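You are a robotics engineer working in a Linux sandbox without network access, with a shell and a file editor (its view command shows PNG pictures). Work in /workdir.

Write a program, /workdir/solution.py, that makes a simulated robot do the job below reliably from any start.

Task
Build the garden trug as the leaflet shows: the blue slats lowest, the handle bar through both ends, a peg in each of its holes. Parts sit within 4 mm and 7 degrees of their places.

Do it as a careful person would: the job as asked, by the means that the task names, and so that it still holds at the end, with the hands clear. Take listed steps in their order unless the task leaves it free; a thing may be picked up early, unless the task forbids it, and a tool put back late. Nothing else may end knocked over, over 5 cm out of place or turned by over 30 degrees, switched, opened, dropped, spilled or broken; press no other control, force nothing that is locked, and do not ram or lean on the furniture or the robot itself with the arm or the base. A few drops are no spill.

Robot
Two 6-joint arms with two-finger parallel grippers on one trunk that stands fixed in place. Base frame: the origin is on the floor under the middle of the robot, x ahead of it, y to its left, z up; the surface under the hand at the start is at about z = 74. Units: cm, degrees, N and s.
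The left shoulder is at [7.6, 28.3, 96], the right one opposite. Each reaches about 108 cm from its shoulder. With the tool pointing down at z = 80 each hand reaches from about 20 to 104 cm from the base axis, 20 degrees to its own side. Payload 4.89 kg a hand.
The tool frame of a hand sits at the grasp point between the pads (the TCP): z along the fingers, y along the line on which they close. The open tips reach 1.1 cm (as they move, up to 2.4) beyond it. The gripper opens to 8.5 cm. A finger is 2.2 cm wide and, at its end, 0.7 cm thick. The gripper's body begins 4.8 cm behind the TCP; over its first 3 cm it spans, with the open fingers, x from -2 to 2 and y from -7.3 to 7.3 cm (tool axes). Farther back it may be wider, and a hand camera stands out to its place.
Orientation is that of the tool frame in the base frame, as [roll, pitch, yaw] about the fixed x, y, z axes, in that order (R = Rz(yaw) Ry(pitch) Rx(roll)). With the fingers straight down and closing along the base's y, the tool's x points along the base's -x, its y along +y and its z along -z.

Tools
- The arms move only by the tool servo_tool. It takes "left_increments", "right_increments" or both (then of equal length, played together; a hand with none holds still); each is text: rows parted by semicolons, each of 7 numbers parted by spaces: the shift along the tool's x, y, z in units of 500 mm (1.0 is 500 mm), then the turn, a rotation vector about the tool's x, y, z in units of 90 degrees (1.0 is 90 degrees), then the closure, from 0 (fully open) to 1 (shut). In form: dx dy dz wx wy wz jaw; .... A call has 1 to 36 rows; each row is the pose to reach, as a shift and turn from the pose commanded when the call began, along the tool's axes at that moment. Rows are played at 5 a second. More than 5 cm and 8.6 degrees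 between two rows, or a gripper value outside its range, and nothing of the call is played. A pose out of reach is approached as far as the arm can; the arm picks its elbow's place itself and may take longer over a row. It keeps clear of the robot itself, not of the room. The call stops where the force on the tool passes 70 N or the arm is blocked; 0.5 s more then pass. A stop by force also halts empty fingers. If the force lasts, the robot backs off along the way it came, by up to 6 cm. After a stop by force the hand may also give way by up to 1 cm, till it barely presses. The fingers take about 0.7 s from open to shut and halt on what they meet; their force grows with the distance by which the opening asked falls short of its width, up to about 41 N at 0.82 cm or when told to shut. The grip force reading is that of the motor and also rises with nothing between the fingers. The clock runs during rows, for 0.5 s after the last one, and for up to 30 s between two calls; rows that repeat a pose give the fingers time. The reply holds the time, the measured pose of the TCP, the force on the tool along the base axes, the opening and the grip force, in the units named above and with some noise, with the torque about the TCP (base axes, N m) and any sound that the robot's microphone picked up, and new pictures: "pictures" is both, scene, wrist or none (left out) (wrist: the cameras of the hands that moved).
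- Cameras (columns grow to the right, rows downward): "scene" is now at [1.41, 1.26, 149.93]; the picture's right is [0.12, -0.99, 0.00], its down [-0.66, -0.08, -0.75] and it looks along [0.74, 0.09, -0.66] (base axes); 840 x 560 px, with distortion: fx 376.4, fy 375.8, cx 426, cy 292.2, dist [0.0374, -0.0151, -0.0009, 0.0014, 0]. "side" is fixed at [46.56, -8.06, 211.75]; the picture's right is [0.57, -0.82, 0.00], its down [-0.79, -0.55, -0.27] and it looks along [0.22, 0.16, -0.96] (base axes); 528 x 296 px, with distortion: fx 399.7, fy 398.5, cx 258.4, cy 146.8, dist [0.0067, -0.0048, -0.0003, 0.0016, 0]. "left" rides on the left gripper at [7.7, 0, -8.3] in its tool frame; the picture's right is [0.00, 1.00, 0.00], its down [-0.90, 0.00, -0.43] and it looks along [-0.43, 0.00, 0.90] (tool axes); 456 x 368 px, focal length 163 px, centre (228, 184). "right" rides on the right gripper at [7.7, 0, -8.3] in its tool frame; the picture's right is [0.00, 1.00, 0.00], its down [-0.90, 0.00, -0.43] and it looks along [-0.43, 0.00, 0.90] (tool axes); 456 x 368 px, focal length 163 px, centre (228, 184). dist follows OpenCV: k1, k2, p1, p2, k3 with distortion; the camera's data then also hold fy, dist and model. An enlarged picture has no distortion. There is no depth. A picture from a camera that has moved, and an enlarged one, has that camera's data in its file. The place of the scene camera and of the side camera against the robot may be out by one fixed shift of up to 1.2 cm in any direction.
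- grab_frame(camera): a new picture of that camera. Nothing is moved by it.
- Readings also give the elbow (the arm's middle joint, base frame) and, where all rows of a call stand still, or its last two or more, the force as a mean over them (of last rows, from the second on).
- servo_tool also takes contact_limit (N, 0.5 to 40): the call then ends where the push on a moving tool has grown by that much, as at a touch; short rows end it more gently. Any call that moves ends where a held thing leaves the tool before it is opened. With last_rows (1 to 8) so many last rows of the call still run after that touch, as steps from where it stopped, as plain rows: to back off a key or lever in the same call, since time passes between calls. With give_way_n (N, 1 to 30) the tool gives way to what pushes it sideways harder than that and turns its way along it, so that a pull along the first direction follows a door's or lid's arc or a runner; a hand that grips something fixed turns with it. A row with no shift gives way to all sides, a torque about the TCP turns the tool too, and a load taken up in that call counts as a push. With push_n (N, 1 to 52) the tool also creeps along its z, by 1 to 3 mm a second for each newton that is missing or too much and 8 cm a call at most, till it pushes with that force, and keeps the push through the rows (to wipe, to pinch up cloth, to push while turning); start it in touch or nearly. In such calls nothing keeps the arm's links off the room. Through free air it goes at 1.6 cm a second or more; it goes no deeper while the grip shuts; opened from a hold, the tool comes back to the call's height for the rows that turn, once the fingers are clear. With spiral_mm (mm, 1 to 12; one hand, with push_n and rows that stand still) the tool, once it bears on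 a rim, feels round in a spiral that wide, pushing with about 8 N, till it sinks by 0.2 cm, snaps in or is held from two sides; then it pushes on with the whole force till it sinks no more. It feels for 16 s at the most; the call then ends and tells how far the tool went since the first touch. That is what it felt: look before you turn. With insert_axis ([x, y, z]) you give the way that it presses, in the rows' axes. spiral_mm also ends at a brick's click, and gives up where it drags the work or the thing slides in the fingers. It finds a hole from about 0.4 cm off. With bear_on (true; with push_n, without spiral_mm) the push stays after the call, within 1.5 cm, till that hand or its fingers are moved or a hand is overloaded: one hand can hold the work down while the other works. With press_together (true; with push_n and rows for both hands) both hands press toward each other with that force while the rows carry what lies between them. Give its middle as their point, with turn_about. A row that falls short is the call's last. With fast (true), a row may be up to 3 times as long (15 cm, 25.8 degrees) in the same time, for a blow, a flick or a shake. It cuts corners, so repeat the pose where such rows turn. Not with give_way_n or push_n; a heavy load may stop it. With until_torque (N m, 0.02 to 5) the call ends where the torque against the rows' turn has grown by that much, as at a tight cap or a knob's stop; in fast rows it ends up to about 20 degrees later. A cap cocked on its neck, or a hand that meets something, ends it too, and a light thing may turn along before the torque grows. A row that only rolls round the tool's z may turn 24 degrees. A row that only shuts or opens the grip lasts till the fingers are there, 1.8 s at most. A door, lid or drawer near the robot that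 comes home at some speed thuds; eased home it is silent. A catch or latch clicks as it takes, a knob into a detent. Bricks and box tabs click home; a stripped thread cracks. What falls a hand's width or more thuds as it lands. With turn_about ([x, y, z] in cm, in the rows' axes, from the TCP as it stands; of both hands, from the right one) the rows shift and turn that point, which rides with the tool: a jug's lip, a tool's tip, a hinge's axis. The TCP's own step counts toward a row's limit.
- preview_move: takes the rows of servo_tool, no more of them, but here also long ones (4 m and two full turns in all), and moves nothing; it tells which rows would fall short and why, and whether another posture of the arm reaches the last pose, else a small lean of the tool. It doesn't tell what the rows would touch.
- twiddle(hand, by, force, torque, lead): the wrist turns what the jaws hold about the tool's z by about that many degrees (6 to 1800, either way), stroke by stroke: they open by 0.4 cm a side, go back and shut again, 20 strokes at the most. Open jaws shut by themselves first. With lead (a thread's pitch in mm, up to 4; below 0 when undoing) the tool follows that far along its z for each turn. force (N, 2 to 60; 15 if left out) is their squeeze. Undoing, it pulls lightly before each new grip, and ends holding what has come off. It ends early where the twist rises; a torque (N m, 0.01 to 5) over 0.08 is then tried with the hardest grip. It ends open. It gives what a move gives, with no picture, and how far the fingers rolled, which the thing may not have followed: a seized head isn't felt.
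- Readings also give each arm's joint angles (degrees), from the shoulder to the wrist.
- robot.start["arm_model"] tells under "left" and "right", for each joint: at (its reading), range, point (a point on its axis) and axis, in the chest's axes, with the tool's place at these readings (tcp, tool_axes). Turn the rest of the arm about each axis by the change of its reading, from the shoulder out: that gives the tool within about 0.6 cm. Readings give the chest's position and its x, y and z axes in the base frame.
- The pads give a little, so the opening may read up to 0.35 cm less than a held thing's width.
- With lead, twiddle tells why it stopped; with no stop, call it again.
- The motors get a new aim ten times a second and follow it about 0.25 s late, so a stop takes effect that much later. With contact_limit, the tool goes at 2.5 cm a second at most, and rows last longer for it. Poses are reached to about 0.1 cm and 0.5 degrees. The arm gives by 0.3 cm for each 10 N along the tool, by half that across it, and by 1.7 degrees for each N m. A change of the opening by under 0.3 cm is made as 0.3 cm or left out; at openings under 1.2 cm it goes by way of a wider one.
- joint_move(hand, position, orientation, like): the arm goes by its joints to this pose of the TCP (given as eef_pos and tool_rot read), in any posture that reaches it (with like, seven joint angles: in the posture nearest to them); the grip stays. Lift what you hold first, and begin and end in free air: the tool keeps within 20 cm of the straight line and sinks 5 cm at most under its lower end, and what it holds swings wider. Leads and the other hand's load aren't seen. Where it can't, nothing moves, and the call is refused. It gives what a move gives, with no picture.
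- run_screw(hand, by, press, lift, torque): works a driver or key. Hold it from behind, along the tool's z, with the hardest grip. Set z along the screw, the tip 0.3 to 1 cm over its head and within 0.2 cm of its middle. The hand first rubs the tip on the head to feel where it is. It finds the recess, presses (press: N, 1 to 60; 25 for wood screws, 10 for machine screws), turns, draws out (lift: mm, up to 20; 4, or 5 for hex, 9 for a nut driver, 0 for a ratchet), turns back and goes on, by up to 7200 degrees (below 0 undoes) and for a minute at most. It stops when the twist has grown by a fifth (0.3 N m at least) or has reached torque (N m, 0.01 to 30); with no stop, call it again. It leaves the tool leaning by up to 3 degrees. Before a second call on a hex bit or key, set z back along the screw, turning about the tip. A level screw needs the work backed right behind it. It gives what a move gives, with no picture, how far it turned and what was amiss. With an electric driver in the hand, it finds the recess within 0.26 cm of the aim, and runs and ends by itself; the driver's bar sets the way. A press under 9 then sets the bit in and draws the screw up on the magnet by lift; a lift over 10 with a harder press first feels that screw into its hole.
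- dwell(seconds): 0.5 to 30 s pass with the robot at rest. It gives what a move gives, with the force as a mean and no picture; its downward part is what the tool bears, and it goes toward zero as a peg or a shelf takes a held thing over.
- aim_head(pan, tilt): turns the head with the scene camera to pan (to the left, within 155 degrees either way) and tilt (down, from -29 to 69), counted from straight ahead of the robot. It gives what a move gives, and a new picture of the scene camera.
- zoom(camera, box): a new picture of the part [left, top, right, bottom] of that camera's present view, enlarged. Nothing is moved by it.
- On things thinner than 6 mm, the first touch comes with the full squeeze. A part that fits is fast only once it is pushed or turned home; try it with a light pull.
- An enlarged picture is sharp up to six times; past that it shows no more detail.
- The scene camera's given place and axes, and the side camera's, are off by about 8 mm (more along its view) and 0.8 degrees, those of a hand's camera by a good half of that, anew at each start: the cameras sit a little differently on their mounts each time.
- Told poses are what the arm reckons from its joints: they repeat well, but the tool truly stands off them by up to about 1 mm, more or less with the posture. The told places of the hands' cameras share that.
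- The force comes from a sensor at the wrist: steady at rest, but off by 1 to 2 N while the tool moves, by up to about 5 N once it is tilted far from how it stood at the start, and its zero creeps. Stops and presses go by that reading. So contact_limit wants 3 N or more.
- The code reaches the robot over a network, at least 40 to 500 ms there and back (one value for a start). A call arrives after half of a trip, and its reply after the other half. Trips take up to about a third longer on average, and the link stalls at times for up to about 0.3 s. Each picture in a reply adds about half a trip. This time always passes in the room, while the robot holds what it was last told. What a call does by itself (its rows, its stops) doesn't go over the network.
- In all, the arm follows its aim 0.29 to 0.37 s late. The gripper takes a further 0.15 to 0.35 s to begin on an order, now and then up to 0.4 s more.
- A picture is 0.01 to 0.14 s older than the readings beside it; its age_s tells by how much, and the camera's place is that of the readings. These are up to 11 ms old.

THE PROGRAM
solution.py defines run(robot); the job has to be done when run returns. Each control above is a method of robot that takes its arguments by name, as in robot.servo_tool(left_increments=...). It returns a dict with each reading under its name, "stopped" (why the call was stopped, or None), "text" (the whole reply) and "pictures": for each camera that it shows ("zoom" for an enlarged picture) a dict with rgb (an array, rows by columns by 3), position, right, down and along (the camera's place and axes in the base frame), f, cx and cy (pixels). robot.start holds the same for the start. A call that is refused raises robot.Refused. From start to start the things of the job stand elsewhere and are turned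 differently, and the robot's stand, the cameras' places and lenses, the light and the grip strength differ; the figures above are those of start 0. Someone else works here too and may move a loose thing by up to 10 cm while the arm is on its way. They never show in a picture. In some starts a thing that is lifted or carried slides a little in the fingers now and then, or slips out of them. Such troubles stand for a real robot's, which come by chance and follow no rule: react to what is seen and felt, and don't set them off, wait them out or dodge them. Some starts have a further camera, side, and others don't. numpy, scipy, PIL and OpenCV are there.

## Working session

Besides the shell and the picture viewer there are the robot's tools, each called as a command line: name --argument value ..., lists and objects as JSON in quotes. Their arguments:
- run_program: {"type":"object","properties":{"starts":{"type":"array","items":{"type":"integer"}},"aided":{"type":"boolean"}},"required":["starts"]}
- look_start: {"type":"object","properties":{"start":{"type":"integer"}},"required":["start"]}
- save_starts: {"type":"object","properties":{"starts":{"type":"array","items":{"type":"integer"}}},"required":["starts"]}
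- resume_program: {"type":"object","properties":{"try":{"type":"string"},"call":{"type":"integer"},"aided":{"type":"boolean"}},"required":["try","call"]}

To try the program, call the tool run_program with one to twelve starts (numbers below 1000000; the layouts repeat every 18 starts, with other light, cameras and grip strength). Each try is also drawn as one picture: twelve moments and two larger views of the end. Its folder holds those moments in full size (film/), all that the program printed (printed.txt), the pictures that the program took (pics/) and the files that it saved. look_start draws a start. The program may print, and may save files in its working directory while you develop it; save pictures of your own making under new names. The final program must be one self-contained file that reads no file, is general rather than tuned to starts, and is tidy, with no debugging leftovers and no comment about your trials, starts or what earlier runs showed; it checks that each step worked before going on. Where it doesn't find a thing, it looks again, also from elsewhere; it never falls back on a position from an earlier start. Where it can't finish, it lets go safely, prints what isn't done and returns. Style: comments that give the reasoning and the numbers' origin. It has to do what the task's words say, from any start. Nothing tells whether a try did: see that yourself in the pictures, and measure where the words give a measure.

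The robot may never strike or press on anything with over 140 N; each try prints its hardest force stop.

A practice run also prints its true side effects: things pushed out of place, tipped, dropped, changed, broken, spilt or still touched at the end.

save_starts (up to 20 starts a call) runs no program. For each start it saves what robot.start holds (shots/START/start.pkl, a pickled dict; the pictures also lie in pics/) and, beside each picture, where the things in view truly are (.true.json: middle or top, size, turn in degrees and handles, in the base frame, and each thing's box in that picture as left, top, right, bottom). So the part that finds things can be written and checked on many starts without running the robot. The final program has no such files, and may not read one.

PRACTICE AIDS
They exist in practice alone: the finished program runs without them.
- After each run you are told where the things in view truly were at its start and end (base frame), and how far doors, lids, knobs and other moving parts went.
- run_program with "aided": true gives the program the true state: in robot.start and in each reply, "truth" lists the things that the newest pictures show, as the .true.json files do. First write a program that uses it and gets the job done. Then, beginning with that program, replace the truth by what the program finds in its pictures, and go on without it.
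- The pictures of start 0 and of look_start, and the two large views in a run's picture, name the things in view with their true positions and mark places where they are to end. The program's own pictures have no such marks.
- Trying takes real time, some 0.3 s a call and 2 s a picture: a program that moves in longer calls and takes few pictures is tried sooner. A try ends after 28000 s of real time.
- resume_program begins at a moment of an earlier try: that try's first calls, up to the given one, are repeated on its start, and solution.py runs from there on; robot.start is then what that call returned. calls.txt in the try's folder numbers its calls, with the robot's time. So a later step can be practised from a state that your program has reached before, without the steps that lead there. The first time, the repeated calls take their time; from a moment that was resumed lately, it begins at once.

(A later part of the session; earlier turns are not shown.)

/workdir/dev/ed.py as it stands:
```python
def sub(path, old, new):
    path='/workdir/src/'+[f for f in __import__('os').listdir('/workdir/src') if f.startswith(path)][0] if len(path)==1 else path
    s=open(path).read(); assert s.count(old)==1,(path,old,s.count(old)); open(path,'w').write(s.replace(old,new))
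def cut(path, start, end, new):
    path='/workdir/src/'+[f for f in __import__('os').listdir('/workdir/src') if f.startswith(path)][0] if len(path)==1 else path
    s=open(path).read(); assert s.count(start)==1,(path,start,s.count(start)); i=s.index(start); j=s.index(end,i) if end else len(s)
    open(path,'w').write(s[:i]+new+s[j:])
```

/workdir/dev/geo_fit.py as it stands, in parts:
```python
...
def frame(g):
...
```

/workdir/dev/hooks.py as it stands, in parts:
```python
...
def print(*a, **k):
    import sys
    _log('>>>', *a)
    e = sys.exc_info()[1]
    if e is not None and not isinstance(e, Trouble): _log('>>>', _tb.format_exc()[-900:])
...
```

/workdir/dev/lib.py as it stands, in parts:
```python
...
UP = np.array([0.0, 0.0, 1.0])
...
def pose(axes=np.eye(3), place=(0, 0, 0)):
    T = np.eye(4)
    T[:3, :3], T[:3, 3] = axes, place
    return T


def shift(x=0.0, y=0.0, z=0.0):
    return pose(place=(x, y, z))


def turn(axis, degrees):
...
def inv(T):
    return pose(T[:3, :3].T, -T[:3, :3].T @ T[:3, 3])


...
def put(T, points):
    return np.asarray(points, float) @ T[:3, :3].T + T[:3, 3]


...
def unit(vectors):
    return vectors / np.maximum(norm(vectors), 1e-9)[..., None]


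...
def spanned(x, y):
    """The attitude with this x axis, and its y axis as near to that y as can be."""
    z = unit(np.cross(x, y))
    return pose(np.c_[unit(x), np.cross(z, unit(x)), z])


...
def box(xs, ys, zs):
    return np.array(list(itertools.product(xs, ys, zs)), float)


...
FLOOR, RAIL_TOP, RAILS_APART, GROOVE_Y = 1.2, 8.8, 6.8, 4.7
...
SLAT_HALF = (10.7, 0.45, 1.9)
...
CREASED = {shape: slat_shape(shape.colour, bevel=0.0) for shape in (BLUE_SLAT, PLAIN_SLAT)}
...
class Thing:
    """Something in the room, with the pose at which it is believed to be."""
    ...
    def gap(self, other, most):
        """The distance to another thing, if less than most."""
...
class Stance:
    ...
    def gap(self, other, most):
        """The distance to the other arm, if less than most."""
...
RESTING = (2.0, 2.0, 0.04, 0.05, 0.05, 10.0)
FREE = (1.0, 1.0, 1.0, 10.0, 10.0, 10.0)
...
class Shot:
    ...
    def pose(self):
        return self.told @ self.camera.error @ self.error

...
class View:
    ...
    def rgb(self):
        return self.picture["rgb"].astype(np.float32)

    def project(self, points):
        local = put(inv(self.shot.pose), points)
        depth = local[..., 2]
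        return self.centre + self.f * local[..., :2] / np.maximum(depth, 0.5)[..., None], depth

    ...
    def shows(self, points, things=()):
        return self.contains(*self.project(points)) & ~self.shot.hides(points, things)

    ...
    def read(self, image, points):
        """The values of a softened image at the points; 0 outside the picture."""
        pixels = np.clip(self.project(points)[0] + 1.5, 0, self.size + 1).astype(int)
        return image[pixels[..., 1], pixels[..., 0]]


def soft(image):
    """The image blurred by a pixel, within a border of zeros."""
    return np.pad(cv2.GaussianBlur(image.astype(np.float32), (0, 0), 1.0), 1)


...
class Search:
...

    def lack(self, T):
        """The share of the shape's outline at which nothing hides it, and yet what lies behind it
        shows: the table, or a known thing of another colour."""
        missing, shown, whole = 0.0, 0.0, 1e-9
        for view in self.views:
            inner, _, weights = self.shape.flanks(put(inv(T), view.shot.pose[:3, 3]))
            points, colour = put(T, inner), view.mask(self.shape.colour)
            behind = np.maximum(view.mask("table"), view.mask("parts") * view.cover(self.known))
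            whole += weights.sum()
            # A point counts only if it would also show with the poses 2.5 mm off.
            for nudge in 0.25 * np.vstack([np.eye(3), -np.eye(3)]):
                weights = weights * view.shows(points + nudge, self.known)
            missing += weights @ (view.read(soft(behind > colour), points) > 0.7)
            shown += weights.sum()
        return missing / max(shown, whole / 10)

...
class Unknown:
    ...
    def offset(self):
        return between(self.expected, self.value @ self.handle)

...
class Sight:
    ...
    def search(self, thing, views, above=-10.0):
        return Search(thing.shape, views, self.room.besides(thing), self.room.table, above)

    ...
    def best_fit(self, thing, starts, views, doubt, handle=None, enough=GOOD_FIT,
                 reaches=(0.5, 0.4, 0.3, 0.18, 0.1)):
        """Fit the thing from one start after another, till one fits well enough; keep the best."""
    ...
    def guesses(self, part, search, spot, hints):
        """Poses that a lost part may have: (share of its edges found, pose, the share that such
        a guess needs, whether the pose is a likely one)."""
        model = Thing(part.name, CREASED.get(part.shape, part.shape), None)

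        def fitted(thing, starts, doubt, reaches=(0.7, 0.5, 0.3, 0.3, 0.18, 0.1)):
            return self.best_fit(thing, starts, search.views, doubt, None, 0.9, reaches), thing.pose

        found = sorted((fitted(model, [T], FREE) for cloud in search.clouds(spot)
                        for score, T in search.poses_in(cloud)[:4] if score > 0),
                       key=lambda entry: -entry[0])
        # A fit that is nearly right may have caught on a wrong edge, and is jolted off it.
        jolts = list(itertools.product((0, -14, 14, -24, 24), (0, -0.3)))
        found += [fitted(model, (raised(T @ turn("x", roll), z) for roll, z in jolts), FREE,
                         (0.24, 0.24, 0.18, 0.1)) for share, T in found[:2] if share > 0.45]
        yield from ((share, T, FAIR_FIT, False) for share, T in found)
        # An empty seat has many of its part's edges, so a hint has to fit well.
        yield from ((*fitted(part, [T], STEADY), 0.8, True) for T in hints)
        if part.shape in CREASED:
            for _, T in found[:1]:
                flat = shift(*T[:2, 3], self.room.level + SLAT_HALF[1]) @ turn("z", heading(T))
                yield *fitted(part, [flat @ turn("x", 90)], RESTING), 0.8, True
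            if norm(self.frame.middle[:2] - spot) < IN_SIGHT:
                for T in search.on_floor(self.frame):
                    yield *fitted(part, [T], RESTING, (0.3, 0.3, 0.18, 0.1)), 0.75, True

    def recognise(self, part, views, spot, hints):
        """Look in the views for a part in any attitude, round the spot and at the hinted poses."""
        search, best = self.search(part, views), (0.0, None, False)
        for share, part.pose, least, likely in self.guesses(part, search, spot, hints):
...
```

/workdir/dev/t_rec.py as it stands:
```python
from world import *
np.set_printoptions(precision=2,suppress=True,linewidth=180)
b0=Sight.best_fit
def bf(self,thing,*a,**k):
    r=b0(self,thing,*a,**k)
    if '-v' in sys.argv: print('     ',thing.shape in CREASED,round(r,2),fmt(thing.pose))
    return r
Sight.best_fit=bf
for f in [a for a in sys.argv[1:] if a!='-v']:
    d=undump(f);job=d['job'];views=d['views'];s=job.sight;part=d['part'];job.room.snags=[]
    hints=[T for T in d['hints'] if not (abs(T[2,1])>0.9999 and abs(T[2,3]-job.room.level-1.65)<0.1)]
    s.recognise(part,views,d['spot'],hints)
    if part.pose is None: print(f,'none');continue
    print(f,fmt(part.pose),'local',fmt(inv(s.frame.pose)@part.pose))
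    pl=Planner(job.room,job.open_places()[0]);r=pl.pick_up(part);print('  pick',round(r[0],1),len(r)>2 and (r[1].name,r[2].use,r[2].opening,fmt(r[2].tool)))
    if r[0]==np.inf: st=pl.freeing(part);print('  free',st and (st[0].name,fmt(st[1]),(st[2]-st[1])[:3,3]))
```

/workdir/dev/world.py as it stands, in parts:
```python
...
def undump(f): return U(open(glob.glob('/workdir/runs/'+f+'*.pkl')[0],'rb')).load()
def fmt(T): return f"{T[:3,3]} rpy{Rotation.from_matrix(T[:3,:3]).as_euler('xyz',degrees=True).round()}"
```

```bash
cd /workdir/dev; cat t_within.py; cat t_reg2.py; cat t_show.py; ls ../runs/034_start{5,9,15,17}/*_rec.pkl
```

```text
from world import *
np.set_printoptions(precision=1,suppress=True,linewidth=180)
def within(self, frame, pitch=0.3, full=0.2, base=0.3):
    axes = np.linspace(-8, 8, 9), np.arange(-9, 9, pitch), np.arange(0, 14, pitch)
    points, sharp = put(frame.pose, box(*axes)), 0
    for view in self.views:
        across = pitch / 2 * unit(np.cross(frame.pose[:3, 0], points - view.shot.pose[:3, 3]))
        def step(image, width):
            return view.read(image, points + width * across) - view.read(image, points - width * across)
        change = norm(np.array([step(np.log(soft(view.rgb[..., k]) + 10), 1) for k in range(3)]).T)
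        known = np.any([abs(step(soft(view.cover([t])), 2)) > 0.5 for t in self.known], axis=0)
        sharp += (view.shows(points, self.known) & ~known) * (np.minimum(change / full, 1) - base)
    sharp = sharp.reshape([len(axis) for axis in axes]).astype(np.float32)
    slopes = box((1,), *[np.arange(-0.6, 0.61, pitch / 8)] * 2)
    lines = np.array([sum(np.roll(layer, np.round(-x * slope[1:] / pitch).astype(int), (0, 1))
                          for x, layer in zip(axes[0], sharp)) for slope in slopes])
    found = []
    for roll in range(0, 180, 10):
        edges = put(turn("x", roll), box((0,), (-.45, .45), (-1.9, 1.9)))
        scores = sum(np.roll(lines, np.round(-edge[1:] / pitch).astype(int), (1, 2)) for edge in edges)
        k, y, z = np.unravel_index(scores.argmax(), scores.shape)
        found.append((scores.max(), frame.pose @ shift(0, axes[1][y], axes[2][z]) @ spanned(slopes[k], np.cross(UP, slopes[k])) @ turn("x", roll)))
    return sorted(found, key=lambda e: -e[0])
if __name__=='__main__':
  for f in sys.argv[1:]:
    d=undump(f);job=d['job'];views=d['views'];s=job.sight;part=d['part']
    se=s.search(part,views);t=time.time();P=within(se,s.frame);print(f,round(time.time()-t,1))
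    m=Thing('m',CREASED[part.shape],None)
    for sc,T in P[:4]:
        r=s.best_fit(m,[T],views,FREE,None,0.9,(0.5,0.3,0.24,0.18,0.1))
        print('    ',round(float(sc)),fmt(inv(s.frame.pose)@T),round(r,2),fmt(inv(s.frame.pose)@m.pose),round(min(m.gap(t,1) for t in job.room.things),2))
from world import *
import re
np.set_printoptions(precision=1,suppress=True,linewidth=180)
files=sorted(glob.glob('/workdir/runs/0[1-3]*/d*_rec.pkl'))[::-1][int(sys.argv[1])::2]
b0=Sight.best_fit;S=[]
def bf(self,thing,starts,views,doubt,*a,**k):
    r=b0(self,thing,starts,views,doubt,*a,**k)
    if len(a)>2 and a[2]==(0.3,0.3,0.18,0.1): S.append(round(r,2))
    return r
Sight.best_fit=bf
for f in files:
    run,name=f.split('/')[-2:];call=int(name[1:5])
    line=[l for l in open(f'/workdir/runs/{run}/log.txt') if 'RECOGNISE' in l and int(l[1:].split()[0])==call]
    if not line or 'slat' not in line[0] or run.startswith('028'): continue
    try: d=undump(f'{run}/{name[:-4]}')
    except Exception as e: continue
    job=d['job'];s=job.sight;part=d['part']
    if norm(s.frame.middle[:2]-d['spot'])>=14: continue
    if s.leaflet.pose is not None and run<'031': s.refine_leaflet(d['views'])
    S.clear()
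    hints=[T for T in d['hints'] if not (abs(T[2,1])>0.9999 and abs(T[2,3]-job.room.level-1.65)<0.1)]
    s.recognise(part,d['views'],d['spot'],hints)
    m=re.search(r'\] \[([^\]]*)\] rpy\[([^\]]*)\]',line[0].split('RECOGNISE')[1])
    old=None if not m else pose(Rotation.from_euler('xyz',[float(x) for x in m[2].split()],degrees=True).as_matrix(),[float(x) for x in m[1].split()])
    same=(old is None and part.pose is None) or (old is not None and part.pose is not None and differ(part.shape,old,part.pose)<0.25)
    print(run,name,part.name,'floor',max(S),'same' if same else 'DIFF '+str(old is not None and fmt(old)),'->',part.pose is not None and fmt(inv(s.frame.pose)@part.pose),flush=True)
from t_sheet import *
f=sys.argv[1];d=undump(f);job=d['job'];s=job.sight;part=d['part']
s.refine_leaflet(d['views'])
b0=Sight.best_fit
def bf(self,thing,*a,**k):
    r=b0(self,thing,*a,**k);print('  ',thing.shape is part.shape,round(r,2),fmt(thing.pose));return r
Sight.best_fit=bf
s.recognise(part,d['views'],d['spot'],d['hints']);print(fmt(part.pose))
ims=[]
for v in d['views']:
    px=v.project(part.corners)[0];c=(px.min(0)+px.max(0))/2;h=max(np.ptp(px,axis=0))*0.6+10;k=260/h
    M=np.array([[k,0,260-k*c[0]],[0,k,260-k*c[1]]]);im=cv2.warpAffine(np.ascontiguousarray(v.picture['rgb'][:,:,::-1]).astype(np.uint8),M,(520,520),flags=cv2.INTER_CUBIC)
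    sh=CREASED.get(part.shape,part.shape);i=sh.edges_seen(put(inv(part.pose),v.shot.pose[:3,3]))[::2]
    for u in v.project(put(part.pose,sh.points[i]))[0]: cv2.circle(im,tuple(np.round((M@[*u,1])*8).astype(int)),7,(255,0,255),-1,cv2.LINE_AA,3)
    ims.append(im)
ims+=[np.zeros_like(ims[0])]*(6-len(ims));cv2.imwrite(sys.argv[2],np.vstack([np.hstack(ims[:3]),np.hstack(ims[3:])]))
../runs/034_start15/d0046_rec.pkl
../runs/034_start15/d0187_rec.pkl
../runs/034_start15/d0199_rec.pkl
../runs/034_start15/d0210_rec.pkl
../runs/034_start15/d0221_rec.pkl
../runs/034_start15/d0235_rec.pkl
../runs/034_start15/d0247_rec.pkl
../runs/034_start15/d0259_rec.pkl
../runs/034_start15/d0270_rec.pkl
../runs/034_start15/d0301_rec.pkl
../runs/034_start15/d0325_rec.pkl
../runs/034_start15/d0338_rec.pkl
../runs/034_start15/d0350_rec.pkl
../runs/034_start15/d0362_rec.pkl
../runs/034_start15/d0373_rec.pkl
../runs/034_start15/d0384_rec.pkl
../runs/034_start15/d0400_rec.pkl
../runs/034_start15/d0423_rec.pkl
../runs/034_start15/d0435_rec.pkl
../runs/034_start15/d0447_rec.pkl
../runs/034_start17/d0166_rec.pkl
../runs/034_start17/d0178_rec.pkl
../runs/034_start17/d0189_rec.pkl
../runs/034_start17/d0201_rec.pkl
../runs/034_start17/d0213_rec.pkl
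../runs/034_start17/d0225_rec.pkl
../runs/034_start17/d0240_rec.pkl
../runs/034_start17/d0251_rec.pkl
../runs/034_start17/d0263_rec.pkl
../runs/034_start17/d0275_rec.pkl
../runs/034_start17/d0287_rec.pkl
../runs/034_start17/d0302_rec.pkl
../runs/034_start17/d0313_rec.pkl
../runs/034_start17/d0325_rec.pkl
../runs/034_start17/d0336_rec.pkl
../runs/034_start17/d0348_rec.pkl
../runs/034_start17/d0363_rec.pkl
../runs/034_start17/d0374_rec.pkl
../runs/034_start17/d0386_rec.pkl
../runs/034_start17/d0398_rec.pkl
../runs/034_start17/d0410_rec.pkl
../runs/034_start5/d0169_rec.pkl
../runs/034_start5/d0181_rec.pkl
../runs/034_start5/d0193_rec.pkl
../runs/034_start5/d0205_rec.pkl
../runs/034_start5/d0217_rec.pkl
../runs/034_start5/d0228_rec.pkl
../runs/034_start5/d0243_rec.pkl
../runs/034_start5/d0256_rec.pkl
../runs/034_start5/d0268_rec.pkl
../runs/034_start5/d0280_rec.pkl
../runs/034_start5/d0291_rec.pkl
../runs/034_start5/d0306_rec.pkl
../runs/034_start5/d0318_rec.pkl
../runs/034_start5/d0330_rec.pkl
../runs/034_start5/d0342_rec.pkl
../runs/034_start5/d0353_rec.pkl
../runs/034_start5/d0368_rec.pkl
../runs/034_start5/d0380_rec.pkl
../runs/034_start5/d0391_rec.pkl
../runs/034_start5/d0404_rec.pkl
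../runs/034_start5/d0416_rec.pkl
../runs/034_start5/d0427_rec.pkl
../runs/034_start9/d0073_rec.pkl
../runs/034_start9/d0105_rec.pkl
../runs/034_start9/d0215_rec.pkl
../runs/034_start9/d0293_rec.pkl
../runs/034_start9/d0304_rec.pkl
../runs/034_start9/d0315_rec.pkl
../runs/034_start9/d0326_rec.pkl
../runs/034_start9/d0337_rec.pkl
../runs/034_start9/d0348_rec.pkl
../runs/034_start9/d0362_rec.pkl
../runs/034_start9/d0373_rec.pkl
../runs/034_start9/d0384_rec.pkl
../runs/034_start9/d0395_rec.pkl
../runs/034_start9/d0406_rec.pkl
../runs/034_start9/d0420_rec.pkl
../runs/034_start9/d0431_rec.pkl
../runs/034_start9/d0442_rec.pkl
../runs/034_start9/d0453_rec.pkl
../runs/034_start9/d0464_rec.pkl
```

```bash
cd /workdir/dev; cat > t_crop.py <<'E'
from world import *
rows=[]
for f in sys.argv[1:]:
    d=undump(f);fr=d['job'].sight.frame;ims=[]
    for v in d['views']:
        px=v.project(fr.corners)[0];c=(px.min(0)+px.max(0))/2;h=max(np.ptp(px,axis=0))*0.5+4;k=190/h
        M=np.array([[k,0,190-k*c[0]],[0,k,190-k*c[1]]]);ims.append(cv2.warpAffine(np.ascontiguousarray(v.picture['rgb'][:,:,::-1]).astype(np.uint8),M,(380,380),flags=cv2.INTER_CUBIC))
    ims+=[np.zeros_like(ims[0])]*(5-len(ims));rows.append(np.hstack(ims))
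cv2.imwrite('/workdir/tmp/crop.jpg',np.vstack(rows))
E
python t_crop.py 034_start5/d0169 034_start9/d0293 034_start17/d0166 034_start15/d0187
```

```text
(no output)
```

View /workdir/tmp/crop.jpg

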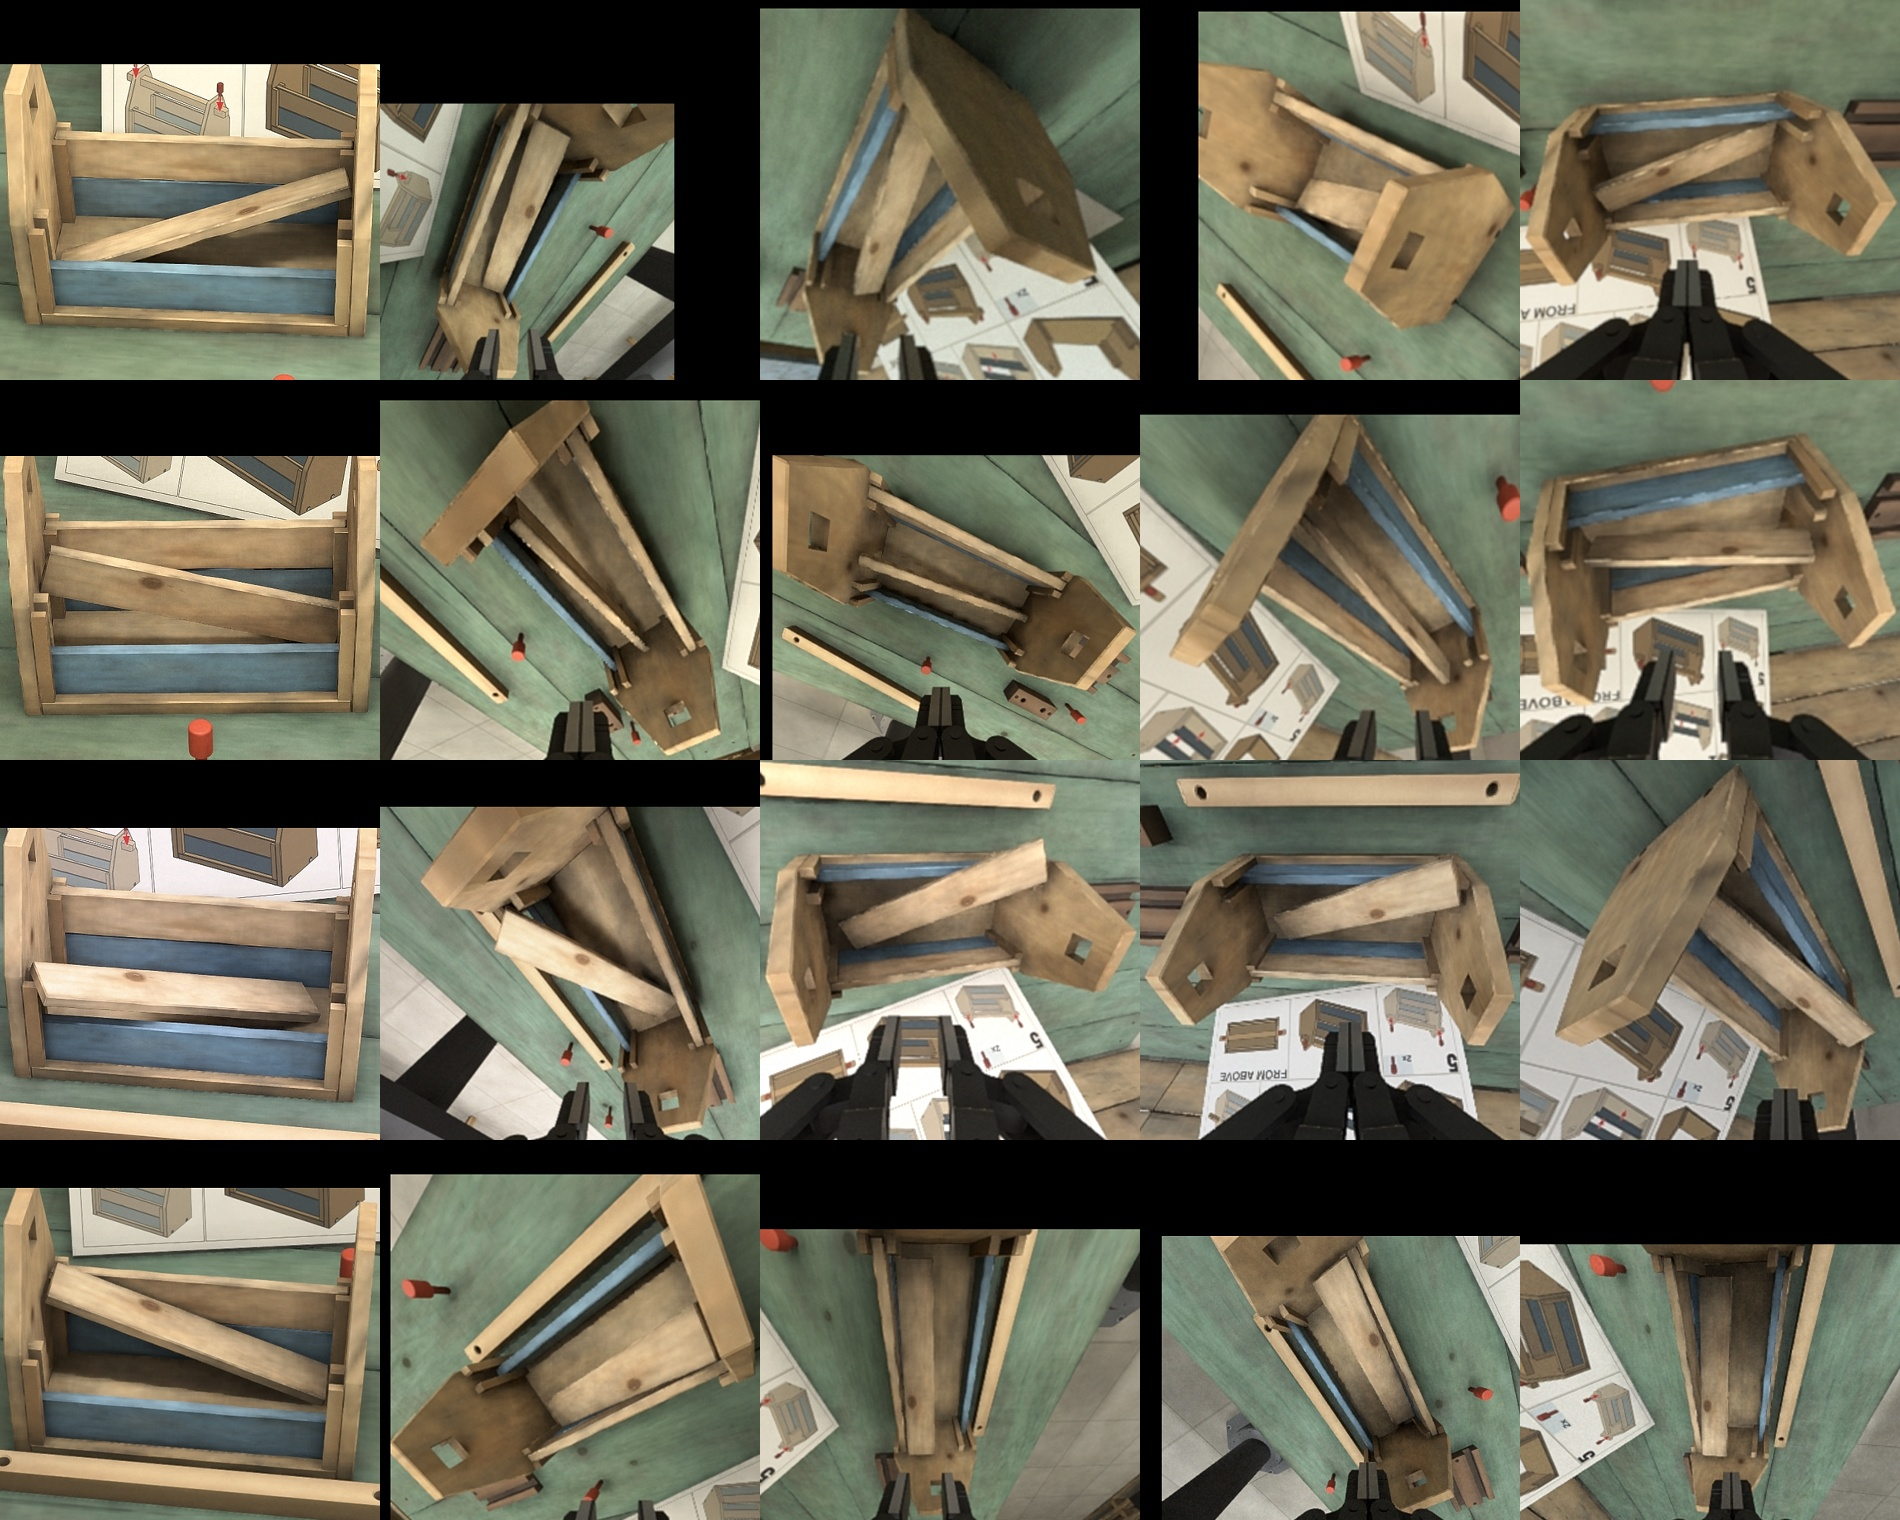

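```bash
cd /workdir/dev; cat > t_within2.py <<'E'
from world import *
np.set_printoptions(precision=1,suppress=True,linewidth=180)
def aslant(self, frame, pitch=0.3):
    xs, ys, zs = np.linspace(-8, 8, 9), np.arange(-9, 9, pitch), np.arange(0, 15, pitch)
    points, sharp = put(frame.pose, box(xs, ys, zs)), 0
    for view in self.views:
        across = pitch / 2 * unit(np.cross(frame.pose[:3, 0], points - view.shot.pose[:3, 3]))
        light = np.log(soft(view.rgb[..., 0]) + 10)
        step = abs(view.read(light, points + across) - view.read(light, points - across))
        sharp += view.shows(points, self.known) * (np.minimum(step / FULL, 1) - BASE)
    sharp = sharp.reshape(len(xs), len(ys), len(zs))
    slopes = box((1,), np.arange(-0.55, 0.56, 0.04), [s for s in np.arange(-0.6, 0.61, 0.04) if abs(s) > 0.1])
    lines = np.array([sum(np.roll(layer, np.round(-x * slope[1:] / pitch).astype(int), (0, 1))
                          for x, layer in zip(xs, sharp)) for slope in slopes])
    found = []
    for roll in range(0, 180, 10):
        edges = put(turn("x", roll), box((0,), (-.45, .45), (-1.9, 1.9)))
        scores = sum(np.roll(lines, np.round(-edge[1:] / pitch).astype(int), (1, 2)) for edge in edges)
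        rest = FLOOR + edges[:, 2].max() + SLAT_HALF[0] * abs(unit(slopes)[:, 2])
        scores = np.where(abs(zs - rest[:, None, None]) < 0.45, scores, -999)
        k, y, z = np.unravel_index(scores.argmax(), scores.shape)
        found.append((scores.max(), frame.pose @ shift(0, ys[y], zs[z]) @ spanned(slopes[k], np.cross(UP, slopes[k])) @ turn("x", roll)))
    return sorted(found, key=lambda e: -e[0])
FULL,BASE=0.15,0.3
if __name__=='__main__':
  for f in sys.argv[1:]:
    d=undump(f);job=d['job'];views=d['views'];s=job.sight;part=d['part']
    se=s.search(part,views);t=time.time();P=aslant(se,s.frame);print(f,round(time.time()-t,1))
    for sc,T in P[:4]:
      o=''
      for shape in (CREASED[part.shape],part.shape):
        m=Thing('m',shape,None)
        r=s.best_fit(m,[T@shift(x) for x in (0,-.6,.6)],views,FREE,None,0.9,(0.5,0.3,0.24,0.18,0.1))
        o+=f' | {r:.2f} {fmt(inv(s.frame.pose)@m.pose)} {min(m.gap(t,1) for t in job.room.things):.2f}'
      print('    ',round(float(sc)),fmt(inv(s.frame.pose)@T),o,flush=True)
E
(python t_within2.py 034_start5/d0169 034_start5/d0181 034_start9/d0293 034_start9/d0304 > ../tmp/w1.txt &  python t_within2.py 034_start17/d0166 034_start17/d0178 034_start15/d0187 034_start15/d0199 > ../tmp/w2.txt; wait); cat ../tmp/w1.txt ../tmp/w2.txt
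```

```text
034_start5/d0169 1.8
     85 [-0.   0.6  5.1] rpy[100.  15.  10.]  | 0.83 [-0.3  0.6  5.1] rpy[112.  16.  10.] -0.08 | 0.91 [-0.3  0.6  5.1] rpy[110.  16.  10.] -0.04
     80 [-0.   0.6  5.1] rpy[90. 18. 10.]  | 0.81 [-0.3  0.6  5.1] rpy[111.  16.  11.] -0.07 | 0.91 [-0.3  0.6  5.1] rpy[110.  16.  10.] -0.04
     74 [-0.   0.6  5.1] rpy[80. 15. 10.]  | 0.49 [-0.2  0.5  5.3] rpy[83. 15. 10.] -0.08 | 0.55 [-0.6  0.4  5.5] rpy[93. 15. 10.] -0.32
     67 [ 0.  -3.   5.7] rpy[60. 15. 10.]  | 0.57 [ 0.6 -2.9  5.8] rpy[47. 16. 11.] -0.57 | 0.63 [ 0.6 -3.   5.8] rpy[50. 16. 11.] -0.56
034_start5/d0181 1.1
     90 [-0.   0.6  5.1] rpy[100.  15.  10.]  | 0.80 [-0.3  0.5  5.1] rpy[111.  16.  10.] -0.02 | 0.87 [-0.3  0.5  5.1] rpy[111.  16.  11.] 0.03
     81 [0.  0.3 6. ] rpy[120.  19.  12.]  | 0.57 [-0.   0.4  5.7] rpy[121.  19.  12.] -0.29 | 0.61 [0.4 0.5 5.5] rpy[122.  19.  11.] -0.33
     78 [0.  0.3 6. ] rpy[110.  19.  12.]  | 0.56 [-0.   0.4  5.7] rpy[112.  20.  12.] -0.23 | 0.57 [-0.   0.4  5.7] rpy[111.  20.  12.] -0.09
     73 [-0.   0.6  5.1] rpy[90. 18. 10.]  | 0.72 [-0.3  0.5  5.1] rpy[107.  16.  11.] -0.06 | 0.84 [-0.3  0.5  5.1] rpy[110.  16.  11.] 0.00
034_start9/d0293 1.0
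     87 [-0.   0.9  6. ] rpy[ 10. -16.   3.]  | 0.67 [-0.1  0.9  6. ] rpy[ 12. -16.   3.] -0.10 | 0.69 [-0.1  0.9  6. ] rpy[ 13. -16.   3.] -0.07
     81 [-0.  0.  6.] rpy[170. -16.   3.]  | 0.74 [0.1 0.2 5.9] rpy[170. -16.   3.] -0.17 | 0.64 [-0.4  0.1  5.8] rpy[166. -16.   3.] -0.36
     79 [0.  0.6 6. ] rpy[ 30. -18.   5.]  | 0.58 [0.  0.6 5.8] rpy[ 29. -16.   3.] -0.20 | 0.46 [0.  0.6 5.8] rpy[ 23. -18.   5.] -0.41
     79 [0.  0.6 6. ] rpy[ -0. -16.   3.]  | 0.84 [-0.   0.4  5.9] rpy[ -4. -16.   3.] -0.19 | 0.87 [-0.   0.4  5.9] rpy[ -3. -16.   3.] -0.02
034_start9/d0304 1.1
     76 [-0.  0.  6.] rpy[170. -18.   3.]  | 0.70 [0.  0.3 5.9] rpy[171. -16.   3.] -0.18 | 0.59 [-0.1  0.2  5.9] rpy[168. -16.   3.] -0.10
     73 [0.  0.6 6. ] rpy[ -0. -18.   3.]  | 0.87 [-0.   0.5  5.8] rpy[ -3. -16.   3.] -0.19 | 0.90 [-0.   0.5  6. ] rpy[ -3. -16.   3.] 0.01
     73 [-0.   0.9  6. ] rpy[ 10. -16.   3.]  | 0.63 [-0.1  0.7  5.8] rpy[  4. -16.   3.] -0.18 | 0.58 [-0.1  0.8  6. ] rpy[  7. -16.   3.] -0.07
     72 [ 0.  -0.3  6. ] rpy[160. -16.   3.]  | 0.61 [-0.  -0.2  6. ] rpy[154. -16.   3.] -0.04 | 0.60 [-0.1 -0.2  6.1] rpy[153. -16.   3.] -0.06
034_start17/d0166 1.8
     86 [0.  1.8 5.4] rpy[ 60. -16.  22.]  | 0.46 [0.6 2.  5.3] rpy[ 63. -17.  23.] -0.31 | 0.50 [0.7 2.  5.2] rpy[ 60. -18.  23.] -0.36
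     86 [0.  2.1 6. ] rpy[ 90. -23.  26.]  | 0.69 [0.4 2.1 5.6] rpy[ 93. -22.  26.] -0.07 | 0.77 [0.4 2.  5.9] rpy[102. -22.  26.] -0.00
     85 [0.  1.8 5.4] rpy[ 70. -16.  22.]  | 0.48 [0.5 2.2 5.5] rpy[ 80. -19.  24.] -0.15 | 0.53 [0.6 2.2 5.6] rpy[ 80. -19.  24.] -0.11
     85 [0.  2.1 6. ] rpy[ 80. -22.  26.]  | 0.70 [0.6 2.1 5.6] rpy[ 92. -22.  26.] -0.00 | 0.76 [0.5 2.  5.6] rpy[ 90. -22.  26.] 0.01
034_start17/d0178 1.1
     71 [0.  1.8 6. ] rpy[100. -22.  24.]  | 0.58 [0.5 2.  5.9] rpy[104. -21.  25.] 0.03 | 0.66 [0.5 1.9 5.8] rpy[102. -21.  25.] 0.09
     68 [0.  5.4 7.2] rpy[120. -24.  24.]  | 0.52 [-0.9  5.4  6.8] rpy[122. -22.  25.] -0.14 | 0.54 [-1.   5.3  6.7] rpy[122. -22.  25.] -0.18
     67 [0.  5.4 7.2] rpy[130. -23.  26.]  | 0.47 [0.2 5.8 7.1] rpy[135. -22.  25.] -0.09 | 0.55 [-0.7  5.3  6.7] rpy[135. -22.  25.] -0.04
     67 [0.  5.4 7.2] rpy[110. -27.  24.]  | 0.43 [0.3 5.8 7.5] rpy[108. -27.  23.] -0.39 | 0.41 [0.3 5.8 7.5] rpy[108. -28.  23.] -0.40
034_start15/d0187 1.0
     110 [ 0.  -2.1  5.4] rpy[ 90. -22.   1.]  | 0.74 [ 0.3 -2.   5.6] rpy[ 93. -22.   0.] -0.02 | 0.79 [ 0.4 -2.1  5.6] rpy[ 90. -22.   0.] 0.07
     108 [ 0.  -2.1  5.7] rpy[ 80. -22.   1.]  | 0.73 [ 0.3 -2.   5.6] rpy[ 93. -21.   0.] -0.01 | 0.79 [ 0.4 -2.1  5.6] rpy[ 90. -22.   0.] 0.06
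     103 [-0.  -2.1  6. ] rpy[100. -22.   1.]  | 0.59 [ 0.5 -2.1  6. ] rpy[104. -21.  -0.] -0.02 | 0.68 [ 0.2 -2.1  5.9] rpy[102. -21.   0.] 0.03
     102 [0.  6.3 4.5] rpy[30.  7.  3.]  | 0.68 [0.  6.1 4.2] rpy[25.  6.  2.] -0.42 | 0.80 [-0.   6.2  4.2] rpy[26.  6.  2.] -0.41
034_start15/d0199 1.3
     90 [0.  1.5 5.4] rpy[ 90. -22.   1.]  | 0.55 [-0.5  1.7  5. ] rpy[ 88. -22.   1.] -0.49 | 0.52 [-0.6  1.6  5.1] rpy[ 88. -22.   1.] -0.44
     90 [-0.   1.5  6.6] rpy[120. -22.   1.]  | 0.57 [-0.6  1.6  6.3] rpy[124. -22.   0.] -0.25 | 0.59 [-0.5  1.6  6.3] rpy[124. -22.   0.] -0.19
     89 [0.  1.5 5.7] rpy[ 80. -22.   1.]  | 0.43 [-0.6  1.7  5.3] rpy[ 71. -21.   1.] -0.52 | 0.57 [0.6 1.7 5.8] rpy[ 73. -21.   1.] -0.23
     88 [-0.   1.5  6. ] rpy[100. -22.   1.]  | 0.55 [0.  1.7 5.8] rpy[102. -22.   1.] -0.15 | 0.53 [0.6 1.7 6. ] rpy[102. -22.   0.] -0.02
```

```bash
cd /workdir/dev; cat > e39.py <<'E'
from ed import *
sub('c','''    def lack(self, T):
''','''    def aslant(self, frame, pitch=0.3):
        """The few likeliest poses of a slat with one end on the trug's floor and the other up.

        Each point of a grid in the trug is rated by the edges that show there. These ratings
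        are summed along sloping lines, and those over a slat's four long edges.
        """
        xs, ys, zs = np.linspace(-8, 8, 9), np.arange(-9, 9, pitch), np.arange(0, 15, pitch)
        points, sharp = put(frame.pose, box(xs, ys, zs)), 0
        for view in self.views:
            across = pitch / 2 * unit(np.cross(frame.pose[:3, 0], points - view.shot.pose[:3, 3]))
            light = np.log(soft(view.rgb[..., 0]) + 10)
            step = abs(view.read(light, points + across) - view.read(light, points - across))
            # A change of 15 % counts as a full edge; the wood's grain has under a third of that.
            sharp += view.shows(points, self.known) * (np.minimum(step / 0.15, 1) - 0.3)

        def moved(layers, offset):
            return np.roll(layers, np.round(-offset[1:] / pitch).astype(int), (-2, -1))

        # The upper end is at least as high as a seated slat's top.
        rises, layers = np.arange(0.16, 0.61, 0.04), sharp.reshape(len(xs), len(ys), len(zs))
        slopes, found = box((1,), np.arange(-0.56, 0.57, 0.04), (*rises, *-rises)), []
        lines = np.array([sum(map(moved, layers, np.outer(xs, slope))) for slope in slopes])
        for roll in range(0, 180, 10):
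            edges = put(turn("x", roll), box((0,), (-1, 1), (-1, 1)) * SLAT_HALF)
            resting = FLOOR + edges[:, 2].max() + SLAT_HALF[0] * abs(unit(slopes)[:, 2])
            scores = sum(moved(lines, edge) for edge in edges)
            scores *= abs(zs - resting[:, None, None]) < 0.45
            k, y, z = np.unravel_index(scores.argmax(), scores.shape)
            lying = shift(0, ys[y], zs[z]) @ spanned(slopes[k], np.cross(UP, slopes[k]))
            found.append((scores.max(), frame.pose @ lying @ turn("x", roll)))
        return [T for _, T in sorted(found, key=lambda entry: -entry[0])[:5]]

    def lack(self, T):
''')
sub('f','''                    yield *fitted(part, [T], RESTING, (0.3, 0.3, 0.18, 0.1)), 0.75, True
''','''                    yield *fitted(part, [T], RESTING, (0.3, 0.3, 0.18, 0.1)), 0.75, True
                for T in search.aslant(self.frame):
                    starts = (T @ shift(along) for along in (0, -0.6, 0.6))
                    yield *fitted(part, starts, FREE, (0.5, 0.3, 0.24, 0.18, 0.1)), 0.75, True
''')
E
python e39.py; cd ..; cat src/[a-z]_*.py > dev/lib.py; awk 'length>100' src/*.py; cd dev; (timeout 280 python t_rec.py 034_start5/d0169 034_start5/d0181 034_start9/d0293 034_start9/d0304 > ../tmp/w1.txt 2>&1 &  timeout 280 python t_rec.py 034_start17/d0166 034_start17/d0178 034_start15/d0187  > ../tmp/w2.txt 2>&1; wait); cat ../tmp/w1.txt ../tmp/w2.txt; cat hook_resume.py
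```

```text
034_start5/d0169 [78.19 15.64 79.17] rpy[110.  16. 104.] local [-0.26  0.55  5.12] rpy[110.  16.  10.]
  pick inf False
  free None
034_start5/d0181 [78.22 15.58 79.17] rpy[110.  16. 104.] local [-0.32  0.52  5.13] rpy[111.  16.  11.]
  pick inf False
  free None
034_start9/d0293 [90.76 17.56 80.04] rpy[ -3. -16. 100.] local [0.06 0.44 5.96] rpy[ -3. -16.   3.]
  pick 4.0 ('left', 'fit', 2.7, '[-0.    0.    1.99] rpy[180.   0. 180.]')
034_start9/d0304 [90.73 17.5  80.03] rpy[ -3. -16. 100.] local [0.   0.48 5.95] rpy[ -3. -16.   3.]
  pick 4.2 ('left', 'fit', 2.7, '[-0.    0.    1.99] rpy[180.   0. 180.]')
034_start17/d0166 [77.79  9.85 79.47] rpy[ 90. -21. 116.] local [0.6  2.02 5.53] rpy[ 90. -21.  25.]
  pick 11.2 ('left', 'pass', 5.6, '[-3.5  -1.89  0.  ] rpy[ 90.   0. 180.]')
034_start17/d0178 [77.8   9.86 79.47] rpy[ 90. -21. 116.] local [0.62 2.02 5.54] rpy[ 90. -21.  25.]
  pick 11.2 ('left', 'pass', 5.6, '[-3.5  -1.89  0.  ] rpy[ 90.   0. 180.]')
034_start15/d0187 [81.61 11.32 79.6 ] rpy[ 90. -22.  91.] local [ 0.42 -2.06  5.63] rpy[ 90. -22.   0.]
  pick 15.8 ('left', 'pass', 5.6, '[-9.74 -2.07  0.  ] rpy[ 90.   0. 168.]')
def _norack(s, r, dt):
    for t in [t for t in s.room.things if t.name == 'rack' and norm(t.middle - s.frame.middle) < 18]:
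        near = min((p for p in s.parts if p.pose is not None), key=lambda p: norm(p.middle - t.middle))
        s.forget(t); s.lose(near)
_wrap(Sight, 'take_stock', after=_norack)
```

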